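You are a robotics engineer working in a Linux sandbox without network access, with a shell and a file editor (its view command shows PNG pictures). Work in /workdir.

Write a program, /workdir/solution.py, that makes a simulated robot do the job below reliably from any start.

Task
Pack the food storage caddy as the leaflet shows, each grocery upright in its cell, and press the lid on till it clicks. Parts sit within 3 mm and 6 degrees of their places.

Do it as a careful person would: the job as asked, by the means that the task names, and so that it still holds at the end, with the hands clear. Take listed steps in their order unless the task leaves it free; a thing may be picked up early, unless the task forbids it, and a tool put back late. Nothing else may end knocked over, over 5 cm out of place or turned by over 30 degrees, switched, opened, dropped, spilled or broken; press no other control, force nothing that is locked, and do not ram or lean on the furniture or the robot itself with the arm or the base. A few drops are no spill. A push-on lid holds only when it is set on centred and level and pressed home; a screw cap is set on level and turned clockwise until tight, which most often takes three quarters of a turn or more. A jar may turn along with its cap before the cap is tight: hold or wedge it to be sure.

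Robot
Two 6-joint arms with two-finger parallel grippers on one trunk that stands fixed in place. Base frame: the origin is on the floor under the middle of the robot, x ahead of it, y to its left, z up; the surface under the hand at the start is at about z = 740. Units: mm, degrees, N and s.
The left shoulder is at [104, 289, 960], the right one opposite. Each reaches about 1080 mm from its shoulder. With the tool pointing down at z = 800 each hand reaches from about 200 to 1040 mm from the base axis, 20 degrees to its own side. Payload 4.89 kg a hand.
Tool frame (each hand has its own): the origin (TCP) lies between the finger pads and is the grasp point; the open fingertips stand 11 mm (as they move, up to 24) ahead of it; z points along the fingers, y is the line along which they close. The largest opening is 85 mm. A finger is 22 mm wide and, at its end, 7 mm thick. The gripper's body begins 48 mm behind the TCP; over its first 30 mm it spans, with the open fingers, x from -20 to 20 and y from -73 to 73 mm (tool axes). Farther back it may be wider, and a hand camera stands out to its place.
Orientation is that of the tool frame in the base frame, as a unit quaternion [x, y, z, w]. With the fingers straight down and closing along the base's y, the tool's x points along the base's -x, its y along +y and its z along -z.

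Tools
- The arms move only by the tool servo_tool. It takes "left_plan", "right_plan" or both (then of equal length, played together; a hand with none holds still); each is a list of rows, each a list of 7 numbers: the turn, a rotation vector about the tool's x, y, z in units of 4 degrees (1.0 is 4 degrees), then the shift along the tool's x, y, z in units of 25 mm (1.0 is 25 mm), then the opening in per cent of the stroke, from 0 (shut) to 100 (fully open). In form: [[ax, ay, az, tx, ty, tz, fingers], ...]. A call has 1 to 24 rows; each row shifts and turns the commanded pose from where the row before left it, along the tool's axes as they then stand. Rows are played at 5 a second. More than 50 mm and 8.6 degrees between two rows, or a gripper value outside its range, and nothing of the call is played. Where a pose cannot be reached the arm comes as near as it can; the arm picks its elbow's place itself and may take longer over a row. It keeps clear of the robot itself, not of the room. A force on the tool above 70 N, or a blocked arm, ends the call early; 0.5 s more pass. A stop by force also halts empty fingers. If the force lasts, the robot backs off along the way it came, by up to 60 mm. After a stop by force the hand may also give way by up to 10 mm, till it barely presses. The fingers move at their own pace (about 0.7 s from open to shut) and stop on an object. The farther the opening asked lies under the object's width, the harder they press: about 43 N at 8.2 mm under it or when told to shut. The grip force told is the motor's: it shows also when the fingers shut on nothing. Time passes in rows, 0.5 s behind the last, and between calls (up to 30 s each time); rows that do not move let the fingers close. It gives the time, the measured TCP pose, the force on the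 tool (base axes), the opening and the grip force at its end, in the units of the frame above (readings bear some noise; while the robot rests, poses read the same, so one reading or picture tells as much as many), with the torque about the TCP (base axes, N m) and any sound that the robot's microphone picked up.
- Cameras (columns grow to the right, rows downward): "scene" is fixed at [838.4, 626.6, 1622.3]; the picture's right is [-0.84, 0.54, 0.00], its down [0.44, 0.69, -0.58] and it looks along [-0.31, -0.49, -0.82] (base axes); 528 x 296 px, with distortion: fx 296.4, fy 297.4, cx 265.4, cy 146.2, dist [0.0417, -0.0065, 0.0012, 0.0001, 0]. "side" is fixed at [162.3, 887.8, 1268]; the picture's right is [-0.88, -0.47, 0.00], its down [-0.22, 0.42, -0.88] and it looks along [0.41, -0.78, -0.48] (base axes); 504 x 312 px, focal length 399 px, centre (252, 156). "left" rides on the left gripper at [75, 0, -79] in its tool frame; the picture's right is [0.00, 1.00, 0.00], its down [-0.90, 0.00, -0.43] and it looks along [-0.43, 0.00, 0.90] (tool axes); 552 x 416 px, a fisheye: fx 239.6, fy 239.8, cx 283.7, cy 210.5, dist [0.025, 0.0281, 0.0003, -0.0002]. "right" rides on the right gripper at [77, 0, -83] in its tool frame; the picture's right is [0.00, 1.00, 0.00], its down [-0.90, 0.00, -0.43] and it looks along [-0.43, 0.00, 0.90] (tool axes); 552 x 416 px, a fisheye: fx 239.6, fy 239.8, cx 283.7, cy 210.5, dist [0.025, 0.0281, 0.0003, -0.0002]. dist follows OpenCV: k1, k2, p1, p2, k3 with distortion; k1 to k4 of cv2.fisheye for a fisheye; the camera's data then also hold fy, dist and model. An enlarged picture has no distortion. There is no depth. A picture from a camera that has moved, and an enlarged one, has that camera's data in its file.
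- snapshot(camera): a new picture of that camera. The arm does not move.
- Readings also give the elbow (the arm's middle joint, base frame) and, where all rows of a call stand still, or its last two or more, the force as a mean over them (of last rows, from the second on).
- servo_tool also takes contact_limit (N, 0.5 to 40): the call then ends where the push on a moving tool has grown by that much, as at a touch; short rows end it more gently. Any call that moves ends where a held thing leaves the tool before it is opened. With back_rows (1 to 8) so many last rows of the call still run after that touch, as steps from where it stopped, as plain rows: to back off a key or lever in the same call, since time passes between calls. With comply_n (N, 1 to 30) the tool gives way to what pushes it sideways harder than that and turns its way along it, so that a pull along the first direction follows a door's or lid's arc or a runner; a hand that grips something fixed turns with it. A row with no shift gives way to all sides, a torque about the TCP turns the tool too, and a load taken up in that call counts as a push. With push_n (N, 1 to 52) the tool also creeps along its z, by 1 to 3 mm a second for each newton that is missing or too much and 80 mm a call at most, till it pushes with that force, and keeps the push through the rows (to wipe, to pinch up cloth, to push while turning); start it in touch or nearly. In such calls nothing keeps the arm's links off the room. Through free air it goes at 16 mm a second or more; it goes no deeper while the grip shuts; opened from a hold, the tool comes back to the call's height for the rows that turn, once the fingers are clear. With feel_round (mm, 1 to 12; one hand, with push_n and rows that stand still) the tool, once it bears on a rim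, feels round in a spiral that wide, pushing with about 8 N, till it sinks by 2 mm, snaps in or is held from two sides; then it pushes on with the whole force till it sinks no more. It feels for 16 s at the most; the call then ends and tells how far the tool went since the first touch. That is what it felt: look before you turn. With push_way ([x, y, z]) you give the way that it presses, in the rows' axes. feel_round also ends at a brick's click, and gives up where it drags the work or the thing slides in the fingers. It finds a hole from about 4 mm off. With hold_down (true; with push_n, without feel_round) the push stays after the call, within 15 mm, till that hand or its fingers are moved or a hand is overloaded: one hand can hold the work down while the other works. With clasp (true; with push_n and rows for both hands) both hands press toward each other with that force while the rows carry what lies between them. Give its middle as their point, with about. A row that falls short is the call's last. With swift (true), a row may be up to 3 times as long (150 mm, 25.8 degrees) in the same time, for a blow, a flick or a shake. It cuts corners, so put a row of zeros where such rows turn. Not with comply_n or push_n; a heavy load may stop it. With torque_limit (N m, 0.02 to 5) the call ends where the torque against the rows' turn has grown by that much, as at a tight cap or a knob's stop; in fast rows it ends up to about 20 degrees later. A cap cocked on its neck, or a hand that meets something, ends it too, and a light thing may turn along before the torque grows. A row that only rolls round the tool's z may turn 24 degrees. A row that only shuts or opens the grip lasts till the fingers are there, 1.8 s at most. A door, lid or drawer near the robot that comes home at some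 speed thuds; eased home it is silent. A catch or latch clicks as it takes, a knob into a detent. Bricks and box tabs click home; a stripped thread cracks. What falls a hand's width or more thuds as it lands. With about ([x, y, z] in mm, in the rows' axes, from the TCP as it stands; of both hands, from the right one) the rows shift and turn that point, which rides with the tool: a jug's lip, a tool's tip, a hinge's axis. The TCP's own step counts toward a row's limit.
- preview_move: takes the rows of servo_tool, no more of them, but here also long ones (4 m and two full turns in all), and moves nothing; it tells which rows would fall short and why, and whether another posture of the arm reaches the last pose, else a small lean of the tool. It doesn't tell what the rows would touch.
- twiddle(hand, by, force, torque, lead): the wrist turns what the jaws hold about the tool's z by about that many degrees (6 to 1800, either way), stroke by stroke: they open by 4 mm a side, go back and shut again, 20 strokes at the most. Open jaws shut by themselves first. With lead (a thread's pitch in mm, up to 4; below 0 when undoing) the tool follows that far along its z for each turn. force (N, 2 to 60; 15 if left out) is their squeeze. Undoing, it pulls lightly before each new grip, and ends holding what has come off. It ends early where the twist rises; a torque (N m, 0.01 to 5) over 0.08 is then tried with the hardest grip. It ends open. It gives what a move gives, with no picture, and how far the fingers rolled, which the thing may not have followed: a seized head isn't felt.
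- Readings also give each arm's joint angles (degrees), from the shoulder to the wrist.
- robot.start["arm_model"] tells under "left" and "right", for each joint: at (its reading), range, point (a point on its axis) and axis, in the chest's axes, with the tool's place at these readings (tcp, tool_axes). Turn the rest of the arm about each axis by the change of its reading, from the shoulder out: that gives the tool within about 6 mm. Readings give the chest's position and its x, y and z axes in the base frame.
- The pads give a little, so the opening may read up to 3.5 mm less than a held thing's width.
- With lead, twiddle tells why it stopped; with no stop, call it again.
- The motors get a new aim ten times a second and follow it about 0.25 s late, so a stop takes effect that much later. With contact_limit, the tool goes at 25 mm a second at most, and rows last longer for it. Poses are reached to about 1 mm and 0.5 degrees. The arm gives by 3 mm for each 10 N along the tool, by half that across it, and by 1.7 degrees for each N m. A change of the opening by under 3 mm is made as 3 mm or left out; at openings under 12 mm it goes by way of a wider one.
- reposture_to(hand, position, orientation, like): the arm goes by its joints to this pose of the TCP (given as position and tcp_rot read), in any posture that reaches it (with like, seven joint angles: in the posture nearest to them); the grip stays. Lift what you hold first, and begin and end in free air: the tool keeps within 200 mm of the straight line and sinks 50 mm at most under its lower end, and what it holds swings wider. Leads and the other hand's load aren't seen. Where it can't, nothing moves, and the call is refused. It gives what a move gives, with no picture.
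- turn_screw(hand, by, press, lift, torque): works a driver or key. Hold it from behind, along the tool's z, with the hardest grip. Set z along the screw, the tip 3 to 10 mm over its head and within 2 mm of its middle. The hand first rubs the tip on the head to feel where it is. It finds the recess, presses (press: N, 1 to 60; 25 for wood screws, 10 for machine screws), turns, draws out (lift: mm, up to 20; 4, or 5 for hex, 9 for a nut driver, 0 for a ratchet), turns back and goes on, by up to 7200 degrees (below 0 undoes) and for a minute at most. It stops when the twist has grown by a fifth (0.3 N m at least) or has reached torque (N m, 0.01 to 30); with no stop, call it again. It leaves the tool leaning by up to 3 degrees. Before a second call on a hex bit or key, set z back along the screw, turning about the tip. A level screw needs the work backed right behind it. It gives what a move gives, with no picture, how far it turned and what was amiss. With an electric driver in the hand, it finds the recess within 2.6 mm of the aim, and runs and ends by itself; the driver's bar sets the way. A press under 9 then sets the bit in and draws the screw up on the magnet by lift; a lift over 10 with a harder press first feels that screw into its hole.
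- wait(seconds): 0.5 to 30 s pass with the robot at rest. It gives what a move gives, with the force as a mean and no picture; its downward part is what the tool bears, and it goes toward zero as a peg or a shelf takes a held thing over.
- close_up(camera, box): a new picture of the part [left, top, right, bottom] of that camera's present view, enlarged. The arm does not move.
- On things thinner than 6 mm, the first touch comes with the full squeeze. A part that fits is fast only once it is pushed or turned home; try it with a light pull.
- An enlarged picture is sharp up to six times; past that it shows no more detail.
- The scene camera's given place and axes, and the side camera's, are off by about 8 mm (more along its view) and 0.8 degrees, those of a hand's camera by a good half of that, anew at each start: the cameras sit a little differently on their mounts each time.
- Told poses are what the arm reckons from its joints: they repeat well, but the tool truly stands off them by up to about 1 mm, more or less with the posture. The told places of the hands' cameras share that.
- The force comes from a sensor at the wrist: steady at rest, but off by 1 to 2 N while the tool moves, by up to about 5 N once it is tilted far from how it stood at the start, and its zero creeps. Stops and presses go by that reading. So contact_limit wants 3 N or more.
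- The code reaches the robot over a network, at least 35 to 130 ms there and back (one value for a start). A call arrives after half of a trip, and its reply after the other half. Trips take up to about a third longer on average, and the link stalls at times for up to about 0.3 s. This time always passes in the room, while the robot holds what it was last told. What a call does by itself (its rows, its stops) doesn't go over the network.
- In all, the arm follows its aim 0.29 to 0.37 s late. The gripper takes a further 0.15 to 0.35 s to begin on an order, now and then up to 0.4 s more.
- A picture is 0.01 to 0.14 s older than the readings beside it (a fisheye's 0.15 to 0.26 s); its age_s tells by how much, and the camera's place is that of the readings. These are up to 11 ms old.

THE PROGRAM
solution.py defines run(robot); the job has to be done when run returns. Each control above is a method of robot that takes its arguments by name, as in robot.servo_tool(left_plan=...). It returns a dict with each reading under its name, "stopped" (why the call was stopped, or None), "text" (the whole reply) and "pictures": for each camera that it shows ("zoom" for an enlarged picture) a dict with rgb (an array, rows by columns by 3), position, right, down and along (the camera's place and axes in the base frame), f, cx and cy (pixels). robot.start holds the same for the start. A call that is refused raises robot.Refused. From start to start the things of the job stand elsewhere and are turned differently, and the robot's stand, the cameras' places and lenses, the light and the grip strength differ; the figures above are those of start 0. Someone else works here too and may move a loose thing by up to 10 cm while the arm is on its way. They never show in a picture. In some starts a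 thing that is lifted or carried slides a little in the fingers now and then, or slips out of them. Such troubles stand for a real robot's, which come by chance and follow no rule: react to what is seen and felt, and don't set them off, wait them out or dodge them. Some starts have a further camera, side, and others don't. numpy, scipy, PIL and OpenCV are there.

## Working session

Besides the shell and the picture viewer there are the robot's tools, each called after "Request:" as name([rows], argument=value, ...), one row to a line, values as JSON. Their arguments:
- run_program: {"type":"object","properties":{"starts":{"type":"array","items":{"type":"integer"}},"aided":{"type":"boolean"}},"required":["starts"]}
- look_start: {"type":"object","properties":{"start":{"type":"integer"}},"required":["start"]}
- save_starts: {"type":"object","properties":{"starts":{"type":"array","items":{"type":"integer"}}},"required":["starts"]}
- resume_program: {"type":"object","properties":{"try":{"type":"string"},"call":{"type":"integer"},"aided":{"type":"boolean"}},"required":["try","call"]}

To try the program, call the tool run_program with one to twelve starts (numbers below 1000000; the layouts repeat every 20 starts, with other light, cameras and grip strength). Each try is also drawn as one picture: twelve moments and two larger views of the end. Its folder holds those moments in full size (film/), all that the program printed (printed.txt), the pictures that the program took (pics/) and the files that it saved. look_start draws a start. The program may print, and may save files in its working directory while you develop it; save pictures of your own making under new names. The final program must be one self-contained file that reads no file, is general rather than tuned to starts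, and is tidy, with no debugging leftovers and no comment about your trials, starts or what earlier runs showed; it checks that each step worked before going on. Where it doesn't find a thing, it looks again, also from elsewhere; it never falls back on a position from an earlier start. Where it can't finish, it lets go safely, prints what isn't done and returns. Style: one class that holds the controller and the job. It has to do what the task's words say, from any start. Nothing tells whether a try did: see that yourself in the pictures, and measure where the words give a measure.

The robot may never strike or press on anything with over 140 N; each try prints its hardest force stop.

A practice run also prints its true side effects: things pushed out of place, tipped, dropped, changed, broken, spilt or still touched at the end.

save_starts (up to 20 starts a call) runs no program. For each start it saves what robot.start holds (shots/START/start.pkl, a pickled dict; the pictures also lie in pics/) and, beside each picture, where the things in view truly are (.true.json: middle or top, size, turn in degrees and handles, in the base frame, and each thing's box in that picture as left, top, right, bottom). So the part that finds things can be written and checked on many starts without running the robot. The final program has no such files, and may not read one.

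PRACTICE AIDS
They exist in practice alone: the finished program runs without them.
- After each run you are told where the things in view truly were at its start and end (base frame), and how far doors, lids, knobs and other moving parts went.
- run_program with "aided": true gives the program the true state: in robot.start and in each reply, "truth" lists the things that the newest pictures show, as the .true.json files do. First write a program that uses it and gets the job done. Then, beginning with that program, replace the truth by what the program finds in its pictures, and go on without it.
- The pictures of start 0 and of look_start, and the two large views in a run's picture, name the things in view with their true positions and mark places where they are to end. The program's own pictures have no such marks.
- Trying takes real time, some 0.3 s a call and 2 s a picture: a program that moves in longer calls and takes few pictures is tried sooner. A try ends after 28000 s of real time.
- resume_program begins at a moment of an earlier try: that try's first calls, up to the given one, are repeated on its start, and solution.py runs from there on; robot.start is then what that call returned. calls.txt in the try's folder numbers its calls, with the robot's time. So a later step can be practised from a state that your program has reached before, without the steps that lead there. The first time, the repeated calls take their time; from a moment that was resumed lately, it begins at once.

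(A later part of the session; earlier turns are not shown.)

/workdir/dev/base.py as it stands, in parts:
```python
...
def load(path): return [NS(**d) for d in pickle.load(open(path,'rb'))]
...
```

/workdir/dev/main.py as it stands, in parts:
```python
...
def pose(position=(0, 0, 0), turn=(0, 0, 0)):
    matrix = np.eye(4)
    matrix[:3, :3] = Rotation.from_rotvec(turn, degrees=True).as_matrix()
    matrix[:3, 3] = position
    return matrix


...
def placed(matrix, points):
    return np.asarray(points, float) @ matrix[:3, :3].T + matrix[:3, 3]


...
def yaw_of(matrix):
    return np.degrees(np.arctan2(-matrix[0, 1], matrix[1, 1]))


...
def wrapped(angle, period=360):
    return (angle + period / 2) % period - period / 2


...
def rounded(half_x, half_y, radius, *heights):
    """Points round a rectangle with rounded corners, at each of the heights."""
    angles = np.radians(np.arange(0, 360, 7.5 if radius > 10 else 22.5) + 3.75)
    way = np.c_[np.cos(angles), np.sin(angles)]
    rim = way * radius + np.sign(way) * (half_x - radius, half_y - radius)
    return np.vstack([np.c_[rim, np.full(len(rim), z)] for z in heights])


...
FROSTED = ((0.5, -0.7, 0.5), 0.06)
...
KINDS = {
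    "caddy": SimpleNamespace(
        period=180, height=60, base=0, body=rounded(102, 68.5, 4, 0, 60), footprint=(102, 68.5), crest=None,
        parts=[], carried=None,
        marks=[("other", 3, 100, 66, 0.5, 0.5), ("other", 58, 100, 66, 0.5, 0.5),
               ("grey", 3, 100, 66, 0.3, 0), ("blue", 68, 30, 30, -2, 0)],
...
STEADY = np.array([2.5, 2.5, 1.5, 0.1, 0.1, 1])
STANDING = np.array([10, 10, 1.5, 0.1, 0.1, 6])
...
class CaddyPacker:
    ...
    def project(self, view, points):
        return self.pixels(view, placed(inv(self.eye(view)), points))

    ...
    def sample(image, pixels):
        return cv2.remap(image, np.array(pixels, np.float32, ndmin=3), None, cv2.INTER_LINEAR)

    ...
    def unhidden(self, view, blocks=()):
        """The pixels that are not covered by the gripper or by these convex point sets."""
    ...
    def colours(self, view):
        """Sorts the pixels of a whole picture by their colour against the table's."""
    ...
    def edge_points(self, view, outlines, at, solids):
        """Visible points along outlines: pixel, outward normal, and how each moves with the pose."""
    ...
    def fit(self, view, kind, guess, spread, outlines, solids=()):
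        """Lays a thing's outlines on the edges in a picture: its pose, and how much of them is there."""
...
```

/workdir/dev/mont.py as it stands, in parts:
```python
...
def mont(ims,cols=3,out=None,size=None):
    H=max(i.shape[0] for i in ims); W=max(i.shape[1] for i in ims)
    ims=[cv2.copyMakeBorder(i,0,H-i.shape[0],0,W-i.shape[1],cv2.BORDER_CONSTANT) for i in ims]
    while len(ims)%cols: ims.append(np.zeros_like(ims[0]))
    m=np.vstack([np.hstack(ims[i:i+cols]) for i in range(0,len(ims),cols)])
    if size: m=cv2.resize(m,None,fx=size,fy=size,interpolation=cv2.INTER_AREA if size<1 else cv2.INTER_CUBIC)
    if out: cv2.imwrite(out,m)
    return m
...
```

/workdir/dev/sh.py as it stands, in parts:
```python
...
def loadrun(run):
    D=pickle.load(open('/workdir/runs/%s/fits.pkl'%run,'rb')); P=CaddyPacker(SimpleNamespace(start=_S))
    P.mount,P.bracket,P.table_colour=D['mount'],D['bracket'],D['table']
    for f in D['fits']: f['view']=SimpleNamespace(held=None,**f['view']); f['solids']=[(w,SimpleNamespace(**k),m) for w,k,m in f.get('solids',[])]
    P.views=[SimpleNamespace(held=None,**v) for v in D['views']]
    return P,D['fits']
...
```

```bash
cd /workdir && awk '/plan long/{f=1} f' runs/017_start12/log.txt | cut -c1-210 | grep -v TEXT | head -75
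```

```text
[52]  plan long partition [800. 225.] -> [740.16  20.79] cost 3.03 left take 78 lean 0
[53]   mv r [ 450. -560. 1100.] yaw -0.0 {'opening': 85.3} e [ 0.1 -0.8  0.3] [-0.3 -0.1 -0.2] F [-0.4, 0.9, 0.0] w 85.2 0.1 t 97.5 
[54]   mv l [808.3 264.1 918.7] yaw 78.0 {'opening': 85.3} e [ 0.8 -0.2 -0.4] [-0.1  0.1  0.1] F [0.5, 0.1, -0.1] w 85.2 0.0 t 101.0 
[55]  FIT 1 long partition  sup 0.96 d [-4.9  3.1  0.1] [2.6 0.  1.8] at [795.9 220.9 745.1] true-est(tool) [0.7 0.4 0.1] yaw 0.2 tilt 3
[56]   mv l [803.  260.3 850.7] yaw 79.8 {'opening': 85.3} e [ 0.4 -0.2 -0.4] [-0.1  0.1  0.4] F [0.2, 0.5, 0.1] w 85.2 0.2 t 102.7 
[57]  FIT 2 long partition  sup 0.95 d [ 0.5  0.1 -0.2] [ 2.6  0.  -0. ] at [795.9 221.5 744.9] true-est(tool) [ 1.3  0.2 -0.1] yaw 0.2 tilt 3
[58]   mv l [795.9 221.5 850.7] yaw 79.8 {'opening': 20} e [ 0.9 -0.3 -0.5] [-0.1 -0.1  0.2] F [-0.1, 0.2, -0.3] w 20.4 0.1 t 104.6 
[59]   mv l [795.9 221.5 823.7] yaw 79.8 {'contact_limit': 6} e [ 0.6 -0.7 -0.3] [-0.1 -0.1  0.2] F [0.1, 0.3, 0.6] w 20.4 0.0 t 106.7 
[60]   mv l [795.9 221.5 823.7] yaw 79.8 {'opening': 0} e [ 0.6 -0.7 -0.4] [-0.1 -0.1  0.2] F [0.1, 0.0, 0.2] w 2.9 26.4 t 108.7 
[61]   mv l [795.9 221.5 843.7] yaw 79.8  e [ 0.3 -0.3 -0.8] [-0.1 -0.1  0.2] F [0.0, 0.2, -0.8] w 2.9 26.3 t 109.8 
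[62]   mv l [795.9 221.5 948.7] yaw 79.8  e [ 0.4 -0.3  0.1] [-0.1 -0.1  0.2] F [-0.1, 0.2, -0.7] w 2.9 27.3 t 111.2 
[63]   mv l [740.2  20.8 943.7] yaw 2.5  e [ 0.  -0.9 -0.4] [-0.1 -0.  -0.1] F [0.0, 0.5, -0.4] w 2.9 27.2 t 114.3 
[64]  FIT 3 long partition HELD sup 0.96 d [ 0.2  0.4 -3.2] [-0.   0.  -0.1] at [740.4  20.5 862.2] true-est(tool) [ 1.4 -0.3  0.2] yaw -0.5 tilt 0
[65]  FIT 4 caddy  sup 0.90 d [-0.7 -0.8  0.4] [-0.  0.  0.] at [740.9  21.6 739.4] true-est(tool) [ 0.9 -0.5 -0.6] yaw -0.5 tilt 0
[66]   mv l [740.6  21.2 903.9] yaw 2.6  e [-0.2 -0.1 -0.1] [-0.1  0.   0. ] F [0.4, 0.4, -0.8] w 2.9 27.4 t 116.3 
[67]  FIT 5 long partition HELD sup 0.96 d [-0.1  0.1  0.1] [-0.   0.   0.1] at [740.9  21.7 822.2] true-est(tool) [ 2.  -0.6  0.2] yaw -0.6 tilt 0
[68]  FIT 6 caddy  sup 0.96 d [-0.2 -0.2  0.2] [-0.  0. -0.] at [741.1  21.8 739.7] true-est(tool) [ 1.1 -0.7 -0.3] yaw -0.5 tilt 0
[69]   mv l [740.9  21.3 903.8] yaw 2.4  e [ 0.2 -0.2 -0.3] [-0.1  0.  -0.1] F [0.7, 0.4, -1.2] w 2.9 26.9 t 117.9 
[70]   mv l [740.9  21.3 887.8] yaw 2.4 {'contact_limit': 5} e [ 0.3 -0.5 -0.5] [-0.2 -0.  -0.1] F [0.2, 0.1, -0.3] w 2.9 26.8 t 119.3 
[71]   mv l [740.9  21.3 887.8] yaw 2.4  e [ 0.2 -0.5 -0.7] [-0.1  0.  -0.1] F [0.4, 0.0, -0.1] w 2.9 26.0 t 120.4 
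[72]   mv l [741.   21.6 887.2] yaw 2.4  e [ 0.5 -0.7 -0.3] [-0.1  0.  -0.1] F [0.0, 0.5, -0.2] w 2.9 27.1 t 121.4 
[73]   mv l [741.3  21.9 887.4] yaw 2.3  e [-0.1 -0.3  0.1] [-0.2  0.  -0.2] F [-0.3, 0.5, -0.3] w 2.9 26.7 t 122.5 
[74]   mv l [740.9  21.7 887.7] yaw 2.3  e [-0.6 -0.1 -0.8] [-0.2  0.  -0.2] F [0.1, 0.3, -0.6] w 2.9 26.8 t 123.5 
[75]    MOVED long partition [740.  21. 783.] yaw -178.0 tilt 0 nearest before 207 tool at [741.5  21.6 888.5]
[75]   mv l [740.9  21.3 828.8] yaw 2.4 {'contact_limit': 5} e [-0.4 -0.5 -1.5] [-0.1 -0.1 -0.1] F [0.1, 0.5, 0.2] w 2.9 26.2 t 127.2 
[76]   mv l [740.9  21.3 819.8] yaw 2.4 {'contact_limit': 4} e [-0.6 -0.4 -6.9] [-0.2 -0.1 -0.1] F [-0.1, 0.4, 0.5] w 2.9 27.0 t 128.9 STOP stopped in row 6 (left hand): the force on the tool changed by as much
[76] short 0.9463484780321778
[77]   mv l [741.5  20.9 826.7] yaw 2.5 {'opening': 14} e [-0. -0.  0.] [0. 0. 0.] F [0.7, 0.3, 0.1] w 13.9 0.1 t 130.8 
[78]   mv l [741.5  20.9 866.7] yaw 2.5  e [0.4 0.5 0.1] [ 0.1  0.  -0. ] F [0.2, 0.5, -0.4] w 13.9 0.1 t 132.1 
[79]   mv l [781.5  22.7 866.8] yaw 2.5 {'opening': 85.3} e [0.4 0.8 0.2] [-0.   0.1  0. ] F [-0.3, 0.2, -0.1] w 85.2 0.0 t 133.7 
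[80]  FIT 7 caddy  sup 0.76 d [-3.3  0.2  0.4] [0.  0.  0.1] at [744.4  21.7 740.1] true-est(tool) [ 4.4 -0.5  0.1] yaw -0.5 tilt 0
[81]  FIT 8 long partition  sup 0.95 d [-2.3 -0.1 -1. ] [-0.1  0.1  0. ] at [742.1  21.5 743.1] true-est(tool) [ 2.2 -0.5 -0.9] yaw -0.5 tilt 0
[81] RESULT long partition True [ 2.29  0.1  -1.  ] [   0.17    0.12 -180.  ]
[81] SETBACK the long partition does not sit in its place
[82]   mv l [781.5  22.7 910. ] yaw 2.5  e [0.4 0.3 0.1] [-0.   0.1  0. ] F [0.0, 1.0, -0.7] w 85.2 0.0 t 135.4 
[82]  plan long partition [742.09  21.55] -> [744.37  21.75] cost 0.00 left take 3 lean 0
[83]   mv l [782.1  23.3 917.7] yaw 2.5 {'opening': 85.3} e [0.6 0.7 0.3] [0.2 0.3 0. ] F [-0.2, 0.3, -0.1] w 85.2 0.1 t 136.7 
[84]  FIT 9 long partition  sup 0.95 d [-1.1 -0.4 -0.2] [-0.2  0.  -0. ] at [741.1  21.1 743.8] true-est(tool) [ 1.1 -0.2 -0.1] yaw -0.5 tilt 0
[85]   mv l [781.   22.9 849.7] yaw 2.5 {'opening': 85.3} e [1.2 0.5 0. ] [0.2 0.3 0. ] F [0.3, 0.4, -0.4] w 85.2 0.0 t 138.4 
[86]  FIT 10 long partition  sup 0.95 d [ 0.8  0.2 -0.3] [-0.1  0.  -0. ] at [741.8  21.3 743.6] true-est(tool) [ 1.9 -0.3 -0.4] yaw -0.5 tilt 0
[87]   mv l [741.8  21.3 849.7] yaw 2.5 {'opening': 14} e [0.5 0.5 0.6] [0.3 0.  0. ] F [0.3, 0.6, 0.0] w 14.4 0.0 t 140.3 
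[88]   mv l [741.8  21.3 822.7] yaw 2.5 {'contact_limit': 6} e [0.7 0.5 0.2] [0.3 0.  0. ] F [0.1, 0.5, 0.6] w 13.9 0.1 t 142.3 
[89]   mv l [741.8  21.3 822.7] yaw 2.5 {'opening': 0} e [0.7 0.5 0.2] [0.3 0.  0. ] F [0.2, 0.5, 0.0] w 2.9 27.2 t 144.3 
[90]   mv l [741.8  21.3 842.7] yaw 2.5  e [0.7 0.7 0.2] [0.3 0.  0. ] F [0.0, 0.4, -0.8] w 2.9 27.1 t 145.4 
[91]   mv l [741.8  21.3 947.7] yaw 2.5  e [0.4 1.4 0.4] [0.3 0.  0. ] F [0.1, 0.1, -0.9] w 2.9 26.9 t 146.8 
[92]   mv l [744.4  21.7 943.7] yaw 2.5  e [0.5 0.6 0.5] [0.3 0.  0. ] F [-0.3, 0.3, -0.1] w 2.9 26.5 t 148.1 
[93]  FIT 11 long partition HELD sup 0.96 d [0.5 0.4 1.2] [-0.  0. -0.] at [744.3  22.3 865.6] true-est(tool) [ 1.4 -0.5  0.7] yaw -0.5 tilt 0
[94]  FIT 12 caddy  sup 0.83 d [-2.  -0.2 -0.3] [-0.   0.  -0.1] at [746.4  22.  739.8] true-est(tool) [ 6.4 -0.7 -0.2] yaw -0.5 tilt 0
[94]  FIT 13 caddy  sup 0.92 d [ 3.2 -0.2 -0.3] [-0.  0. -0.] at [741.2  21.8 739.7] true-est(tool) [ 1.2 -0.8 -0.3] yaw -0.5 tilt 0
[95]   mv l [745.9  21.6 899.6] yaw 2.5  e [0.2 1.  0.6] [0.4 0.  0. ] F [0.3, 0.3, -0.3] w 2.9 27.0 t 150.5 
[96]  FIT 14 long partition HELD sup 0.96 d [-0.   0.1 -0.4] [-0.  -0.   0.1] at [746.1  22.7 821. ] true-est(tool) [ 1.2 -0.8  0. ] yaw -0.6 tilt 0
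[97]  FIT 15 caddy  sup 0.90 d [-1.4 -0.   0.1] [-0.  0. -0.] at [747.8  22.1 739.9] true-est(tool) [ 7.8 -0.7 -0.1] yaw -0.5 tilt 0
[98]   mv l [747.4  21.6 900. ] yaw 2.5  e [0.5 1.3 1.2] [ 0.4  0.  -0.1] F [0.6, 0.1, 0.2] w 2.9 27.2 t 152.0 
[99]   mv l [747.4  21.6 884. ] yaw 2.5 {'contact_limit': 5} e [0.4 0.9 0.2] [ 0.4  0.  -0.1] F [0.1, 0.0, -0.1] w 2.9 26.7 t 153.4 
[100]   mv l [747.4  21.6 884. ] yaw 2.5  e [ 0.4  1.  -0. ] [ 0.4  0.  -0.1] F [0.1, 0.3, -0.4] w 2.9 26.9 t 154.5 
[101]   mv l [747.7  20.8 884. ] yaw 2.4  e [0.6 0.3 0.2] [0.2 0.5 0.5] F [0.0, 0.4, 0.0] w 2.9 26.2 t 155.5 
[102]   mv l [747.8  21.2 884.1] yaw 2.8  e [0.2 0.8 0.6] [0.1 0.  0.3] F [-0.2, 0.1, -0.8] w 2.9 26.9 t 156.6 
[103]   mv l [747.7  20.9 884.5] yaw 2.7  e [0.  1.1 1.1] [ 0.1 -0.2  0.2] F [0.0, 0.2, -0.8] w 2.9 26.8 t 157.6 
[104]   mv l [747.4  21.6 825. ] yaw 2.5 {'contact_limit': 5} e [ -0.2   0.1 -53.1] [ 0.3 -0.1 -0.1] F [-0.1, 0.3, -0.2] w 2.9 27.4 t 158.9 STOP stopped in row 4 (left hand): the force on the tool changed by as
[104] short 56.10386729208619
[104] SETBACK the long partition does not go down
[105]   mv l [747.5  21.6 943. ] yaw 2.5  e [ 0.5  0.1 -0.4] [-0.2  0.3 -0. ] F [0.3, 0.2, -0.5] w 2.9 26.5 t 160.2 
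[106]   mv l [747.4  21.6 943. ] yaw 2.5  e [ 0.2  0.1 -0.1] [ 0.   0.2 -0.1] F [0.2, 0.2, -0.7] w 2.9 26.5 t 161.4 
[107]  FIT 16 long partition HELD sup 0.96 d [ 0.1  0.  -0.2] [-0.  0.  0.] at [747.2  22.1 864.9] true-est(tool) [ 1.5 -1.1 -0.1] yaw -0.6 tilt 0
[108]  FIT 17 caddy  sup 0.83 d [ 0.9  0.3 -0.2] [-0.  0.  0.] at [746.9  21.7 739.7] true-est(tool) [ 7.  -0.4 -0.3] yaw -0.5 tilt 0
[108]  FIT 18 caddy  sup 0.92 d [ 6.9  0.3 -0.2] [0. 0. 0.] at [741.   21.5 739.7] true-est(tool) [ 1.  -0.4 -0.3] yaw -0.5 tilt 0
[109]   mv l [746.4  21.2 900.2] yaw 2.4  e [-0.1 -0.1  0.4] [ 0.   0.2 -0.1] F [0.1, 0.0, -0.3] w 2.9 26.9 t 164.4 
[110]  FIT 19 long partition HELD sup 0.96 d [ 0. -0.  0.] [ 0. -0. -0.] at [746.7  21.5 821.6] true-est(tool) [ 1.8 -0.5  0.6] yaw -0.6 tilt 0
[111]  FIT 20 caddy  sup 0.89 d [-1.1 -0.   0.1] [-0.  0.  0.] at [748.   21.8 739.8] true-est(tool) [ 8.1 -0.5 -0.1] yaw -0.5 tilt 0
[112]   mv l [747.5  21.3 900.2] yaw 2.5  e [-0.2 -0.   0.6] [ 0.   0.2 -0.1] F [0.0, 0.3, 0.1] w 2.9 27.0 t 166.0 
[113]   mv l [747.5  21.3 884.2] yaw 2.5 {'contact_limit': 5} e [0.  0.1 0.1] [ 0.   0.2 -0.1] F [-0.1, 0.3, -0.1] w 2.9 27.0 t 167.5 
[114]   mv l [747.5  21.3 884.2] yaw 2.5  e [0.  0.1 0. ] [ 0.   0.2 -0.1] F [0.1, 0.3, -0.1] w 2.9 27.0 t 168.5 
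[115]   mv l [747.6  21.2 884.2] yaw 2.4  e [0.  0.2 0.1] [-0.4  0.1 -0.1] F [-0.1, 0.1, -0.6] w 2.9 26.8 t 169.6 
[116]   mv l [747.6  21.2 884.3] yaw 2.4  e [0.3 0.  0.3] [-0.2  0.3 -0.1] F [0.1, 0.4, -0.1] w 2.9 26.8 t 170.7 
[117]   mv l [747.7  21.2 884.4] yaw 2.3  e [ 0.3 -0.   0.4] [-0.2  0.5 -0.2] F [0.2, 0.2, -0.3] w 2.9 26.5 t 171.7 
```

```bash
cd /workdir && cat dev/sh.py; python dev/sh.py runs/017_start12 6 7 12 13 15 18
```

```text
import sys; sys.path.insert(0,'/workdir/dev')
from main import *
import pickle
from mont import mont
np.set_printoptions(suppress=True,precision=2,linewidth=200)
_S=pickle.load(open('/workdir/shots/0/start.pkl','rb'))
def loadrun(run):
    D=pickle.load(open('/workdir/runs/%s/fits.pkl'%run,'rb')); P=CaddyPacker(SimpleNamespace(start=_S))
    P.mount,P.bracket,P.table_colour=D['mount'],D['bracket'],D['table']
    for f in D['fits']: f['view']=SimpleNamespace(held=None,**f['view']); f['solids']=[(w,SimpleNamespace(**k),m) for w,k,m in f.get('solids',[])]
    P.views=[SimpleNamespace(held=None,**v) for v in D['views']]
    return P,D['fits']
def draw(P,v,kind,at,txt='',outl=None,solids=(),zoom=1):
    im=np.ascontiguousarray(v.rgb[...,::-1]); cl=v.clear=P.unhidden(v); im[cl<.5]=(im[cl<.5]*.8+[0,0,25]).astype(np.uint8)
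    im=cv2.resize(im,None,fx=zoom,fy=zoom,interpolation=cv2.INTER_CUBIC)
    for t,px,n,s in P.edge_points(v,outl or kind.outlines,at,[(at,kind,-1.2),*solids]):
        for q in px[::2]: cv2.circle(im,tuple(int(x) for x in ((q+.5)*zoom-.5)*16),14,(0,255,255),-1,cv2.LINE_AA,4)
    cv2.putText(im,txt,(4,16),0,0.55,(255,0,255),2); return im
if __name__=='__main__':
    ims=[]
    for a in sys.argv[1:]:
        if 'start' in a: P,F=loadrun(a); continue
        f=F[int(a)]; ims.append(draw(P,f['view'],KINDS.get(f['name']),f['at'],'%s %s %.2f'%(a,f['name'],f['sup']),f.get('outlines'),f['solids']))
    mont(ims,min(3,len(ims)) if len(ims)!=4 else 2,'/workdir/v/a.png')Traceback (most recent call last):
  File "/workdir/dev/sh.py", line 22, in <module>
    if 'start' in a: P,F=loadrun(a); continue
                         ~~~~~~~^^^
  File "/workdir/dev/sh.py", line 8, in loadrun
    D=pickle.load(open('/workdir/runs/%s/fits.pkl'%run,'rb')); P=CaddyPacker(SimpleNamespace(start=_S))
                  ~~~~^^^^^^^^^^^^^^^^^^^^^^^^^^^^^^^^^^^^^^
FileNotFoundError: [Errno 2] No such file or directory: '/workdir/runs/runs/017_start12/fits.pkl'
```

View /workdir/v/a.png

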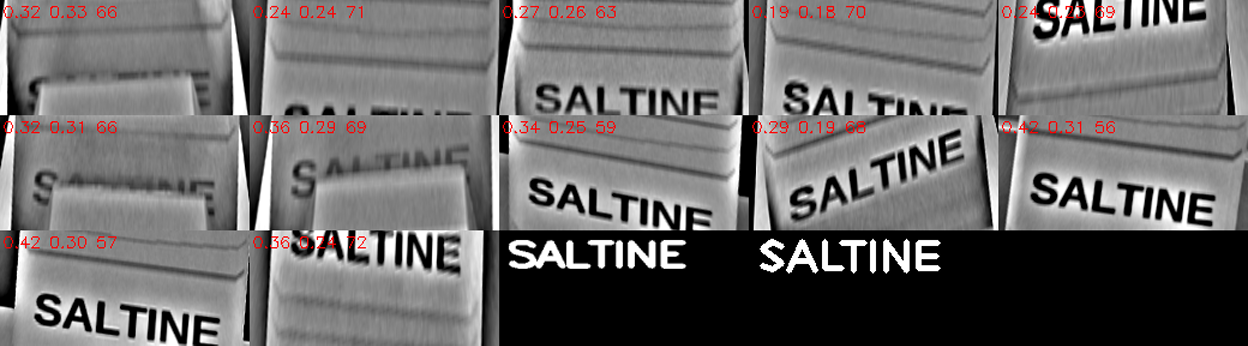

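```bash
cd /workdir && python dev/sh.py 017_start12 6 7 12 13 15 18
```

```text
Traceback (most recent call last):
  File "/workdir/dev/sh.py", line 22, in <module>
    if 'start' in a: P,F=loadrun(a); continue
                         ~~~~~~~^^^
  File "/workdir/dev/sh.py", line 8, in loadrun
    D=pickle.load(open('/workdir/runs/%s/fits.pkl'%run,'rb')); P=CaddyPacker(SimpleNamespace(start=_S))
                                                                 ~~~~~~~~~~~^^^^^^^^^^^^^^^^^^^^^^^^^^^
  File "/workdir/dev/main.py", line 235, in __init__
    self.setbacks = (RuntimeError, robot.Refused)
                                   ^^^^^^^^^^^^^
AttributeError: 'types.SimpleNamespace' object has no attribute 'Refused'
```

View /workdir/v/a.png

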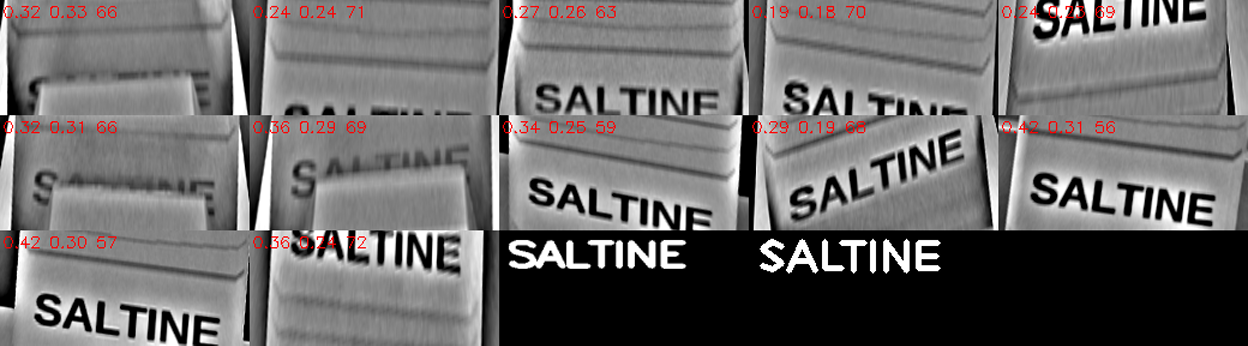

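```bash
cd /workdir && sed -i 's/SimpleNamespace(start=_S)/SimpleNamespace(start=_S,Refused=KeyError)/' dev/sh.py && rm v/a.png && python dev/sh.py 017_start12 6 7 12 13 15 18 && ls -la v/a.png
```

```text
-rw-r--r-- 1 agent agent 2819096 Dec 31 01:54 v/a.png
```

View /workdir/v/a.png

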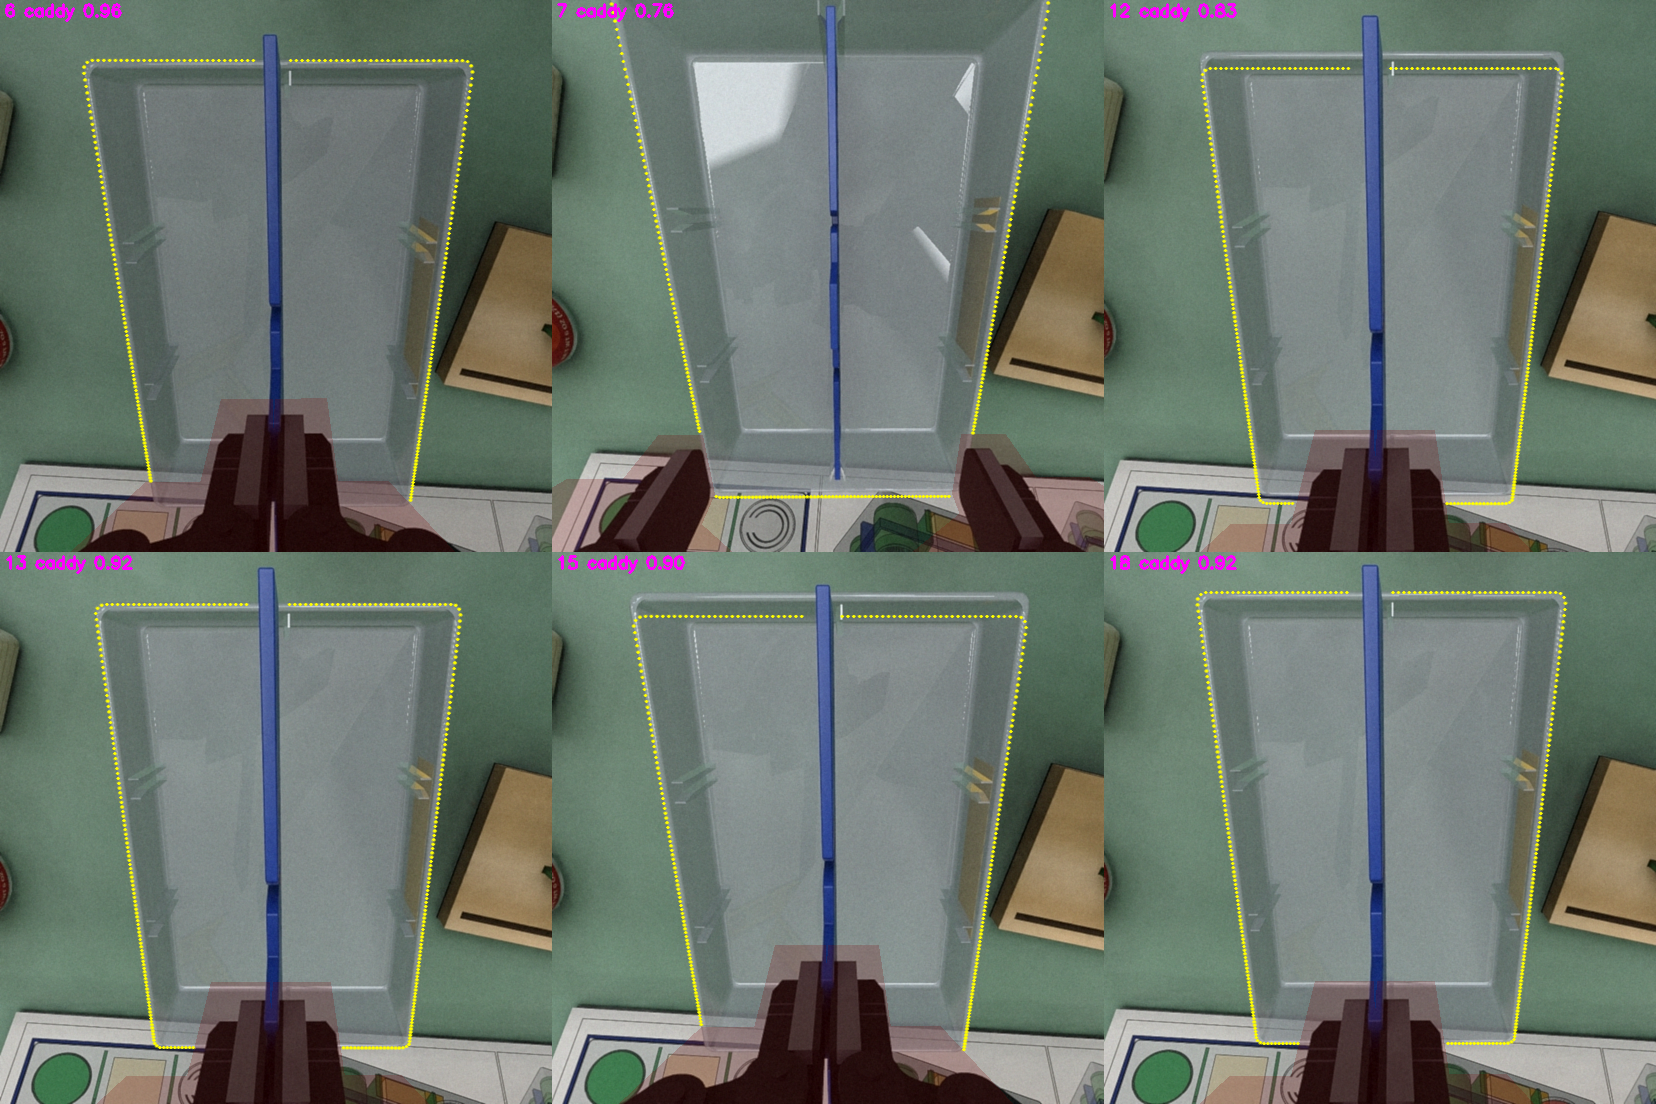

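```bash
cd /workdir && cat > dev/cad0.py <<'EOF'
import sys; sys.path.insert(0,'/workdir/dev')
from sh import *
import glob
# which inner rectangle shows as an edge
res={}
for run in sorted(glob.glob('/workdir/runs/017_*'))[:12]:
    P,F=loadrun(run.split('/')[-1]); n=0
    for f in F:
        if f['name']!='caddy' or f['sup']<0.9 or not f['truth']: continue
        if norm(np.array(f['truth']['centre'][:2])-f['at'][:2,3])>1.8: continue
        n+=1
        if n>3: break
        v=f['view']; v.clear=P.unhidden(v); rel=(v.rgb/P.table_colour[v.hand]).astype(np.float32)
        down,right=np.gradient(cv2.GaussianBlur(rel,(0,0),1.2)*(-3),axis=(0,1))
        for z in (0,2,4):
          for ins in np.arange(-1,6.1,0.5):
            for t,px,nr,sl in P.edge_points(v,[(rounded(102-ins,68.5-ins,2,z),FROSTED)],f['at'],f['solids']):
                fall=(P.sample(right,px)*nr[:,:1]+P.sample(down,px)*nr[:,1:])[0]
                res.setdefault((z,ins),[]).append([np.median(fall@FROSTED[0]),np.median(fall[:,0])])
for k in (0,1):
  for z in (0,2,4): print(z,np.array([np.mean(res[z,i],0)[k] for i in np.arange(-1,6.1,0.5)])*100)
print(np.array(res[4,2.5])[:,0]*100)
EOF
python dev/cad0.py
```

```text
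0 [2.7  4.13 5.2  5.72 5.74 4.81 3.07 2.38 2.41 2.82 2.42 1.39 0.6  0.16 0.05]
2 [1.37 2.71 4.18 5.03 5.59 5.81 5.26 4.   3.22 2.48 2.54 1.99 1.25 0.51 0.1 ]
4 [0.56 1.32 2.51 3.86 4.71 5.39 5.76 5.41 4.93 3.65 2.96 2.6  2.   1.23 0.47]
0 [ 5.    8.06 10.52 11.91 12.26 10.58  6.9   5.36  5.58  6.36  5.16  2.79  1.03  0.17 -0.  ]
2 [ 2.21  5.02  8.21 10.23 11.59 12.41 11.53  8.81  7.5   5.75  5.72  4.26  2.56  0.92  0.03]
4 [ 0.6   2.1   4.66  7.58  9.57 11.2  12.34 11.86 10.91  8.41  6.85  5.99  4.36  2.56  0.89]
[ 5.49  4.97  5.23  8.8   2.99  3.8   6.65  4.64  5.44  3.61  4.64  6.67  4.05  5.03  8.49  6.14  4.81  5.97  5.37  5.22  7.05  6.21  4.96  6.57  5.51  4.49  5.41 10.29  4.04  4.7   3.48  3.2   6.85
  4.71  4.01  5.22]
```

```bash
cd /workdir && cat > dev/cad1.py <<'EOF'
import sys; sys.path.insert(0,'/workdir/dev')
from sh import *
import main as M, glob, types
from multiprocessing import Pool
cv2.setNumThreads(1)
RUNS=[r.split('/')[-1] for r in sorted(glob.glob('/workdir/runs/017_*')+glob.glob('/workdir/runs/010_*'))]
def cases(run):
    P,F=loadrun(run); seen=set(); out=[]
    for i,f in enumerate(F):
        if f['name']!='caddy' or not f['truth']: continue
        key=f['view'].rgb[::7,::7].tobytes()
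        if key in seen: continue
        seen.add(key); t=f['truth']; yaw=yaw_of(f['at']); d=wrapped(t['yaw']-yaw,180)
        if norm(np.array(t['centre'][:2])-f['at'][:2,3])>15: continue
        out.append((i,f,pose((*t['centre'][:2],739.7),(0,0,yaw+(d if abs(d)>1 else 0)))))
    return P,out[:34]
def evaluate(args):
    run,name=args; P,cs=cases(run); res=[]
    import cadv; S=getattr(cadv,name)
    for i,f,true in cs:
        rng=np.random.default_rng(i)
        for big in (0,1):
            d=rng.normal(0,0.8,2)
            if big: d[rng.integers(2)]+=rng.choice((-1,1))*rng.uniform(3.5,8)
            at,sup=S(P,f,true@pose((*d,0),(0,0,rng.normal(0,.3))))
            e=(inv(true)@at)[:2,3] if at is not None else (99,99)
            res.append((run,i,big,*e,sup,f['view'].gap))
    return res
if __name__=='__main__':
    for name in sys.argv[1:]:
        with Pool(2) as p: R=sum(p.map(evaluate,[(r,name) for r in RUNS]),[])
        pickle.dump(R,open('/tmp/cad_%s.pkl'%name,'wb'))
        for big in (0,1):
          for op in (0,1):
            A=[r for r in R if r[2]==big and (r[6]>80)==op]; e=np.array([np.hypot(r[3],r[4]) for r in A]); s=np.array([r[5] for r in A])
            print(name,'big' if big else 'small','open' if op else 'held',len(A),'median %.2f'%np.median(e),'>2.5:',((e>2.5)&(e<90)).sum(),'>4:',((e>4)&(e<90)).sum(),'lost',(e>90).sum(),'sup p1 %.2f p10 %.2f'%tuple(np.percentile(s[e<90],(1,10))),[(r[0][4:].replace('start',''),r[1]) for r,x in zip(A,e) if x>2.5][:6])
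EOF
cat > dev/cadv.py <<'EOF'
from main import *
K=KINDS['caddy']
def chain(P,f,guess,outl,margin=0.15,kind=K,stop=1):
    best,needed,bs=None,0.55,0
    for sp in (STEADY,STANDING):
        at,sup=P.fit(f['view'],kind,guess,sp,outl,f['solids'])
        if sup>needed: best,needed,bs=at,sup+margin,sup
        if needed>stop: break
    return best,bs
def s0(P,f,g): return chain(P,f,g,f['outlines'])
def s1(P,f,g): return chain(P,f,g,f['outlines'],0.02)
HOLLOW=SimpleNamespace(**{**vars(K),'footprint':(0,0)})
def s2(P,f,g): return chain(P,f,g,f['outlines']+[(rounded(100.7,67.2,2,2),FROSTED)],0.02,HOLLOW)
EOF
time python dev/cad1.py s0 s1 s2
```

```text
s0 small held 443 median 0.76 >2.5: 0 >4: 0 lost 0 sup p1 0.71 p10 0.80 []
s0 small open 192 median 0.72 >2.5: 2 >4: 0 lost 0 sup p1 0.77 p10 0.85 [('12', 6), ('12', 7)]
s0 big held 443 median 0.78 >2.5: 20 >4: 20 lost 0 sup p1 0.69 p10 0.79 [('12', 3), ('12', 5), ('13', 3), ('13', 5), ('13', 77), ('13', 83)]
s0 big open 192 median 0.74 >2.5: 4 >4: 3 lost 0 sup p1 0.80 p10 0.85 [('7', 68), ('9', 62), ('12', 7), ('16', 69)]
Still running in the background as job /tmp/bash_jobs.1000/a69781c9d284 (pid 6420).
```

```bash
cd /workdir && awk '/LOST/{f=1} f' runs/017_start21/log.txt | cut -c1-200 | grep -v -E 'TEXT' | grep -v "opening': 85.3} e" | head -60
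```

```text
[90]    LOST [707.77 313.42 843.74] [708.1 313.  843.5] None 0.0 None
[90] SETBACK the short partition slipped out of the fingers
[91]   mv l [707.8 313.4 910. ] yaw -71.4  e [-0.3 -0.1 59.5] [-0.2 -0.   0.3] F [-0.2, 0.2, -0.4] w 0.0 21.2 t 140.9 STOP stopped in row 1 (left hand): the held thing left the tool; the commanded pos
[91] SEARCH short partition [708.32 313.04 764.76]
[92]   mv l [707.8 313.1 910. ] yaw -71.6  e [ 0.2 -0.5 -0.6] [0. 0. 0.] F [-0.3, -0.4, -0.3] w 0.0 20.9 t 142.1 
[106]  LOCATE 0 short partition 0.15 [753. 478. 804.] tilt 63 err [ -11. -153.  -24.] true tilt 3
[155]  LOCATE 1 short partition 0.20 [711. 315. 779.] tilt 6 err [-2. -1.  1.] true tilt 2
[170]  LOCATE 2 short partition 0.15 [761. 482. 799.] tilt 120 err [ -19. -157.  -19.] true tilt 3
[220]  LOCATE 3 short partition 0.20 [711. 315. 779.] tilt 6 err [-2. -1.  1.] true tilt 2
[236]  LOCATE 4 short partition 0.20 [709. 316. 785.] tilt 9 err [-0. -2. -5.] true tilt 2
[236] SEARCHED short partition fallen [709. 316. 785.] tilt 9 err [-0. -2. -5.] true tilt 2
[236]  RETRIEVE short partition cost -0.1 left tilt 6 roll 106 grip [ 6.  0. 78.] [-0.26 -0.   -0.97] gape 23 room 15.8
[237]   mv l [704.  320.3 910. ] yaw 109.9  e [ 0.1  0.3 -0. ] [-0.2 -0.3 -0.2] F [-0.5, -0.2, -0.3] w 85.1 0.2 t 367.5 
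[238]   mv l [704.  320.3 897.9] yaw 109.9 {'opening': 23} e [-0.1  0.1 -0.1] [-0.3 -0.1 -0. ] F [-0.3, 0.4, 0.2] w 23.1 0.0 t 369.5 
[239]   mv l [707.9 314.9 834.2] yaw 109.9 {'contact_limit': 5} e [ 0.4 -0.   0.4] [-0.3 -0.2 -0. ] F [-0.4, -0.2, 0.2] w 23.1 0.0 t 373.4 
[240]   mv l [708.3 314.4 828.3] yaw 109.9 {'contact_limit': 4} e [-0.3  0.2 -0.2] [-0.3 -0.2 -0. ] F [-0.2, 0.0, 0.5] w 23.1 0.0 t 375.2 
[241]   mv l [708.3 314.4 828.3] yaw 109.9 {'opening': 0} e [-0.3  0.4 -0.2] [-0.4 -0.2  0.1] F [-1.2, -0.1, 0.4] w 3.3 20.9 t 377.1 
[242]   mv l [707.2 315.9 846.2] yaw 109.9  e [-0.2  0.2  0.1] [-0.3 -0.2 -0. ] F [-0.4, 0.4, -0.4] w 2.6 20.8 t 378.5 
[243]   mv l [707.2 315.9 971.2] yaw 109.9  e [ 0.1  0.1 -0. ] [-0.3 -0.2 -0. ] F [-0.4, 0.0, -0.4] w 2.6 21.5 t 380.5 
[244]   mv l [502.9  51.7 942.9] yaw 62.8  e [ 0.4 -0.5 -0.5] [-0.3  0.  -0.1] F [0.1, -0.1, -0.4] w 2.6 21.5 t 383.2 
[245]  FIT 11 short partition HELD sup 0.81 d [0.5 0.6 6.2] [-0.1  0.  -0.1] at [499.6  46.5 871.8] true-est(tool) [-0.  -0.1 15.3] yaw 0.3 tilt 10
[246]  FIT 12 caddy  sup 0.99 d [-0.1 -0.1 -0.1] [ 0.  -0.   0.2] at [529.7  31.  739.7] true-est(tool) [ 0.4  0.7 -0.2] yaw 0.0 tilt 0
[247]   mv l [503.   50.9 893.8] yaw 63.1  e [ 0.3  0.6 -0.5] [-0.3  0.   0.2] F [0.4, -0.6, -0.3] w 2.6 21.5 t 385.5 
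[248]  FIT 13 short partition HELD sup 0.88 d [-0.5  0.4  8.2] [-0.  -0.   0.1] at [498.3  46.  830.8] true-est(tool) [-3.2 -1.  22.8] yaw 0.2 tilt 10
[249]  FIT 14 caddy  sup 1.00 d [-0.3  0.4  0.1] [ 0. -0. -0.] at [529.6  31.5 739.8] true-est(tool) [ 0.7  0.3 -0.1] yaw 0.1 tilt 0
[250]   mv l [503.6  51.7 885.5] yaw 62.9  e [ 0.6  0.  -0.2] [-0.2  0.   0.1] F [0.2, -0.6, -0.2] w 2.6 20.8 t 387.1 
[251]   mv l [503.6  51.7 869.5] yaw 62.9 {'contact_limit': 5} e [ 1.6  0.1 -5. ] [-0.3  0.1  0.1] F [0.2, -0.5, -0.7] w 2.6 21.0 t 388.7 STOP stopped in row 4 (left hand): the force on the tool chang
[251] SETBACK the left hand did not get through (stopped in row 4 (left hand): the force on the tool changed by as much as was asked)
[252]   mv l [503.4  51.5 928.5] yaw 62.8  e [ 0.3  0.4 -0.7] [0. 0. 0.] F [0.2, 0.0, -0.2] w 2.6 21.1 t 389.9 
[253]   mv l [503.6  51.7 928.5] yaw 62.9  e [ 0.5  0.5 -0.4] [-0.3  0.1  0.1] F [0.0, 0.1, 0.1] w 2.6 21.2 t 391.2 
[254]  FIT 15 short partition HELD sup 0.85 d [-0.1  0.4  8.3] [-0.1 -0.  -0. ] at [498.5  46.7 873.8] true-est(tool) [-4.6 -1.3 30.6] yaw 0.2 tilt 12
[255]  FIT 16 caddy  sup 1.00 d [-0.4 -1.2 -0.1] [ 0.  -0.   0.3] at [528.7  30.5 739.6] true-est(tool) [-0.4 -0.1 -0.5] yaw -0.2 tilt 0
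[256]   mv l [503.   50.5 877.2] yaw 63.3  e [ 0.3 -0.1 -0.8] [ 0.  -0.4 -0.1] F [0.8, -0.6, -0.2] w 2.6 21.0 t 393.3 
[257]  FIT 17 short partition HELD sup 0.88 d [0.2 0.1 3.2] [-0.   0.   0.1] at [499.   45.9 826. ] true-est(tool) [-5.  -0.9 33.9] yaw -0.4 tilt 11
[258]  FIT 18 caddy  sup 1.00 d [-0.   0.2  0.4] [ 0. -0. -0.] at [528.8  30.7 740. ] true-est(tool) [-0.4 -0.1 -0.1] yaw -0.2 tilt 0
[259]   mv l [503.1  50.4 874. ] yaw 63.1  e [ 0.2 -0.  -1.1] [ 0.1 -0.4 -0.2] F [0.3, -0.5, 0.1] w 2.6 20.7 t 394.8 
[260]   mv l [503.1  50.4 858. ] yaw 63.1 {'contact_limit': 5} e [  3.9  -0.  -15.5] [ 0.2 -0.5 -0.2] F [0.1, -0.3, -0.6] w 2.6 21.6 t 395.8 STOP stopped in row 2 (left hand): the force on the tool ch
[260] SETBACK the left hand did not get through (stopped in row 2 (left hand): the force on the tool changed by as much as was asked)
[261]   mv l [503.2  50.6 917. ] yaw 63.4  e [ 0.6  0.6 -0.2] [-0.1  0.1 -0. ] F [0.1, -0.7, -0.8] w 2.6 21.2 t 396.8 
[262]   mv l [503.1  50.4 917. ] yaw 63.1  e [ 0.4  0.6 -0.2] [0.1 0.5 0.4] F [0.1, -0.7, -0.7] w 2.6 21.4 t 398.1 
[263]  FIT 19 short partition HELD sup 0.87 d [0.1 0.1 2.2] [-0.   0.   0.1] at [498.1  45.3 867.5] true-est(tool) [-5.  -1.2 35.5] yaw 0.0 tilt 12
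[264]  FIT 20 caddy  sup 1.00 d [-0.1 -0.4 -0.1] [ 0.  -0.   0.1] at [528.5  30.4 739.9] true-est(tool) [0.5 0.2 0. ] yaw -0.3 tilt 0
[265]   mv l [502.8  50.  871.8] yaw 63.1  e [ 0.4  0.3 -0.4] [0.1 0.7 0.4] F [0.0, -0.2, 1.9] w 2.6 20.6 t 400.1 
[266]   mv l [502.8  50.  871.8] yaw 63.1  e [ 0.3 -0.5 -0.7] [-0.1 -0.1 -0.3] F [0.0, -0.4, 2.5] w 2.6 20.9 t 401.4 
[267]  FIT 21 short partition HELD sup 0.89 d [0.2 0.4 5.9] [-0.1  0.  -0.1] at [498.6  45.6 828.6] true-est(tool) [-5.3 -1.2 41.7] yaw -0.4 tilt 13
[268]  FIT 22 caddy  sup 1.00 d [-0.2 -0.2 -0. ] [ 0.  -0.   0.2] at [528.2  30.3 739.9] true-est(tool) [ 0.4  0.1 -0. ] yaw -0.5 tilt 0
[269]   mv l [502.8  49.4 866. ] yaw 63.4  e [ 0.2 -0.1 -1.7] [-0.2 -0.1  0. ] F [0.9, 1.7, 4.7] w 2.6 20.7 t 403.0 
[270]    MOVED storage caddy [524.  23. 770.] yaw -26.0 tilt 0 nearest before 9 tool at [503.   49.6 867.7]
[270]    MOVED long partition [525.  23. 779.] yaw -25.0 tilt 0 nearest before 9 tool at [503.   49.6 867.7]
[270]   mv l [502.8  49.4 850. ] yaw 63.4 {'contact_limit': 5} e [ 2.1 -0.4 -8.5] [-0.1  0.  -0.1] F [0.9, 0.0, 0.0] w 3.3 21.0 t 404.4 STOP stopped in row 4 (left hand): the force on the tool changed
[270] SETBACK the left hand did not get through (stopped in row 4 (left hand): the force on the tool changed by as much as was asked)
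[271]   mv l [503.2  49.4 910. ] yaw 63.5  e [ 0.3  0.2 -0.7] [-0.1 -0.4 -0.3] F [0.2, -0.2, -1.4] w 3.3 21.1 t 405.6 
[272]   mv l [502.8  49.4 909. ] yaw 63.4  e [-0.  -0.1  0.4] [-0.3 -0.3 -0.4] F [0.4, -0.1, -0.9] w 3.3 21.3 t 406.8 
[273]  FIT 23 short partition HELD sup 0.87 d [-0.7  0.2 11. ] [-0.   0.   0.3] at [497.8  44.8 875.7] true-est(tool) [-3.3 -2.2 51.5] yaw 0.0 tilt 23
[274]  FIT 24 caddy  sup 0.73 d [-0.6 -2.5 -0.2] [ 0.  -0.   1.1] at [526.5  28.4 739.7] true-est(tool) [ 5.8 -0.1  1.2] yaw -0.6 tilt 0
[274]  FIT 25 caddy  sup 1.00 d [-0.5 -7.9 -0.3] [ 0.  -0.   1.1] at [524.3  23.5 739.6] true-est(tool) [ 0.7  0.  -0.2] yaw -0.6 tilt 0
[275]   mv l [498.9  42.6 854.9] yaw 64.2  e [ 0.6  0.  -3.7] [ 0.3 -0.3 -0.3] F [0.6, 1.2, 8.6] w 3.3 20.9 t 409.7 
[276]   mv l [498.9  42.6 854.9] yaw 64.2  e [ 0.3 -0.7 -3.3] [-0.2 -0.1  0.1] F [-0.2, 1.9, 18.5] w 3.3 21.3 t 410.9 
[277]  FIT 26 short partition HELD sup 0.89 d [-1.7  0.3  7.8] [-0.  -0.   0.1] at [493.8  36.7 833.1] true-est(tool) [-6.  -1.6 57.5] yaw 0.4 tilt 25
[278]  FIT 27 caddy  sup 1.00 d [-0.3 -2.   0.3] [ 0.  -0.   0.5] at [523.2  21.8 739.9] true-est(tool) [-0.1  0.2 -0.1] yaw -0.0 tilt 0
```

```bash
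cd /workdir && cat > dev/shl.py <<'EOF'
import sys; sys.path.insert(0,'/workdir/dev')
from sh import *
def loadloc(run):
    P,F=loadrun(run); D=pickle.load(open('/workdir/runs/%s/fits.pkl'%run,'rb')); L=D['located']
    for l in L: l['views']=[SimpleNamespace(held=None,**v) for v in l['views']]
    return P,L
def crop(P,v,c,half=60,Z=3):
    q=P.project(v,np.array(c,float)); M=np.array([[Z,0,Z*(half-q[0])],[0,Z,Z*(half-q[1])]]); return M,(2*half*Z,)*2
if __name__=='__main__':
    P,L=loadloc(sys.argv[1]); l=L[int(sys.argv[2])]; k=KINDS[l['name']]
    c=list(map(float,sys.argv[3:6])) or placed(l['at'],(0,0,k.height/2)); A=[];B=[]
    for v in l['views'][:7]:
        M,S=crop(P,v,c,58,2); im=cv2.warpAffine(np.ascontiguousarray(v.rgb[...,::-1]),M,S,flags=cv2.INTER_CUBIC)
        m=cv2.warpAffine((P.colours(v)[k.parts[0][0]]*v.clear*255).astype(np.uint8),M,S); m=cv2.cvtColor(m,cv2.COLOR_GRAY2BGR)
        for _,pts in k.parts:
            q=P.project(v,placed(l['at'],pts))@M[:,:2].T+M[:,2]; cv2.polylines(m,[cv2.convexHull(q.astype(np.int32))],True,(0,0,255),1)
        A.append(im);B.append(m)
    mont(A+B,7,'/workdir/v/b.png')
EOF
python dev/shl.py 017_start21 0 709 314 780; python dev/sh.py 017_start21 11 13 17 ; cat /tmp/bash_jobs.1000/a69781c9d284/stdout
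```

```text
s0 small held 443 median 0.76 >2.5: 0 >4: 0 lost 0 sup p1 0.71 p10 0.80 []
s0 small open 192 median 0.72 >2.5: 2 >4: 0 lost 0 sup p1 0.77 p10 0.85 [('12', 6), ('12', 7)]
s0 big held 443 median 0.78 >2.5: 20 >4: 20 lost 0 sup p1 0.69 p10 0.79 [('12', 3), ('12', 5), ('13', 3), ('13', 5), ('13', 77), ('13', 83)]
s0 big open 192 median 0.74 >2.5: 4 >4: 3 lost 0 sup p1 0.80 p10 0.85 [('7', 68), ('9', 62), ('12', 7), ('16', 69)]
```

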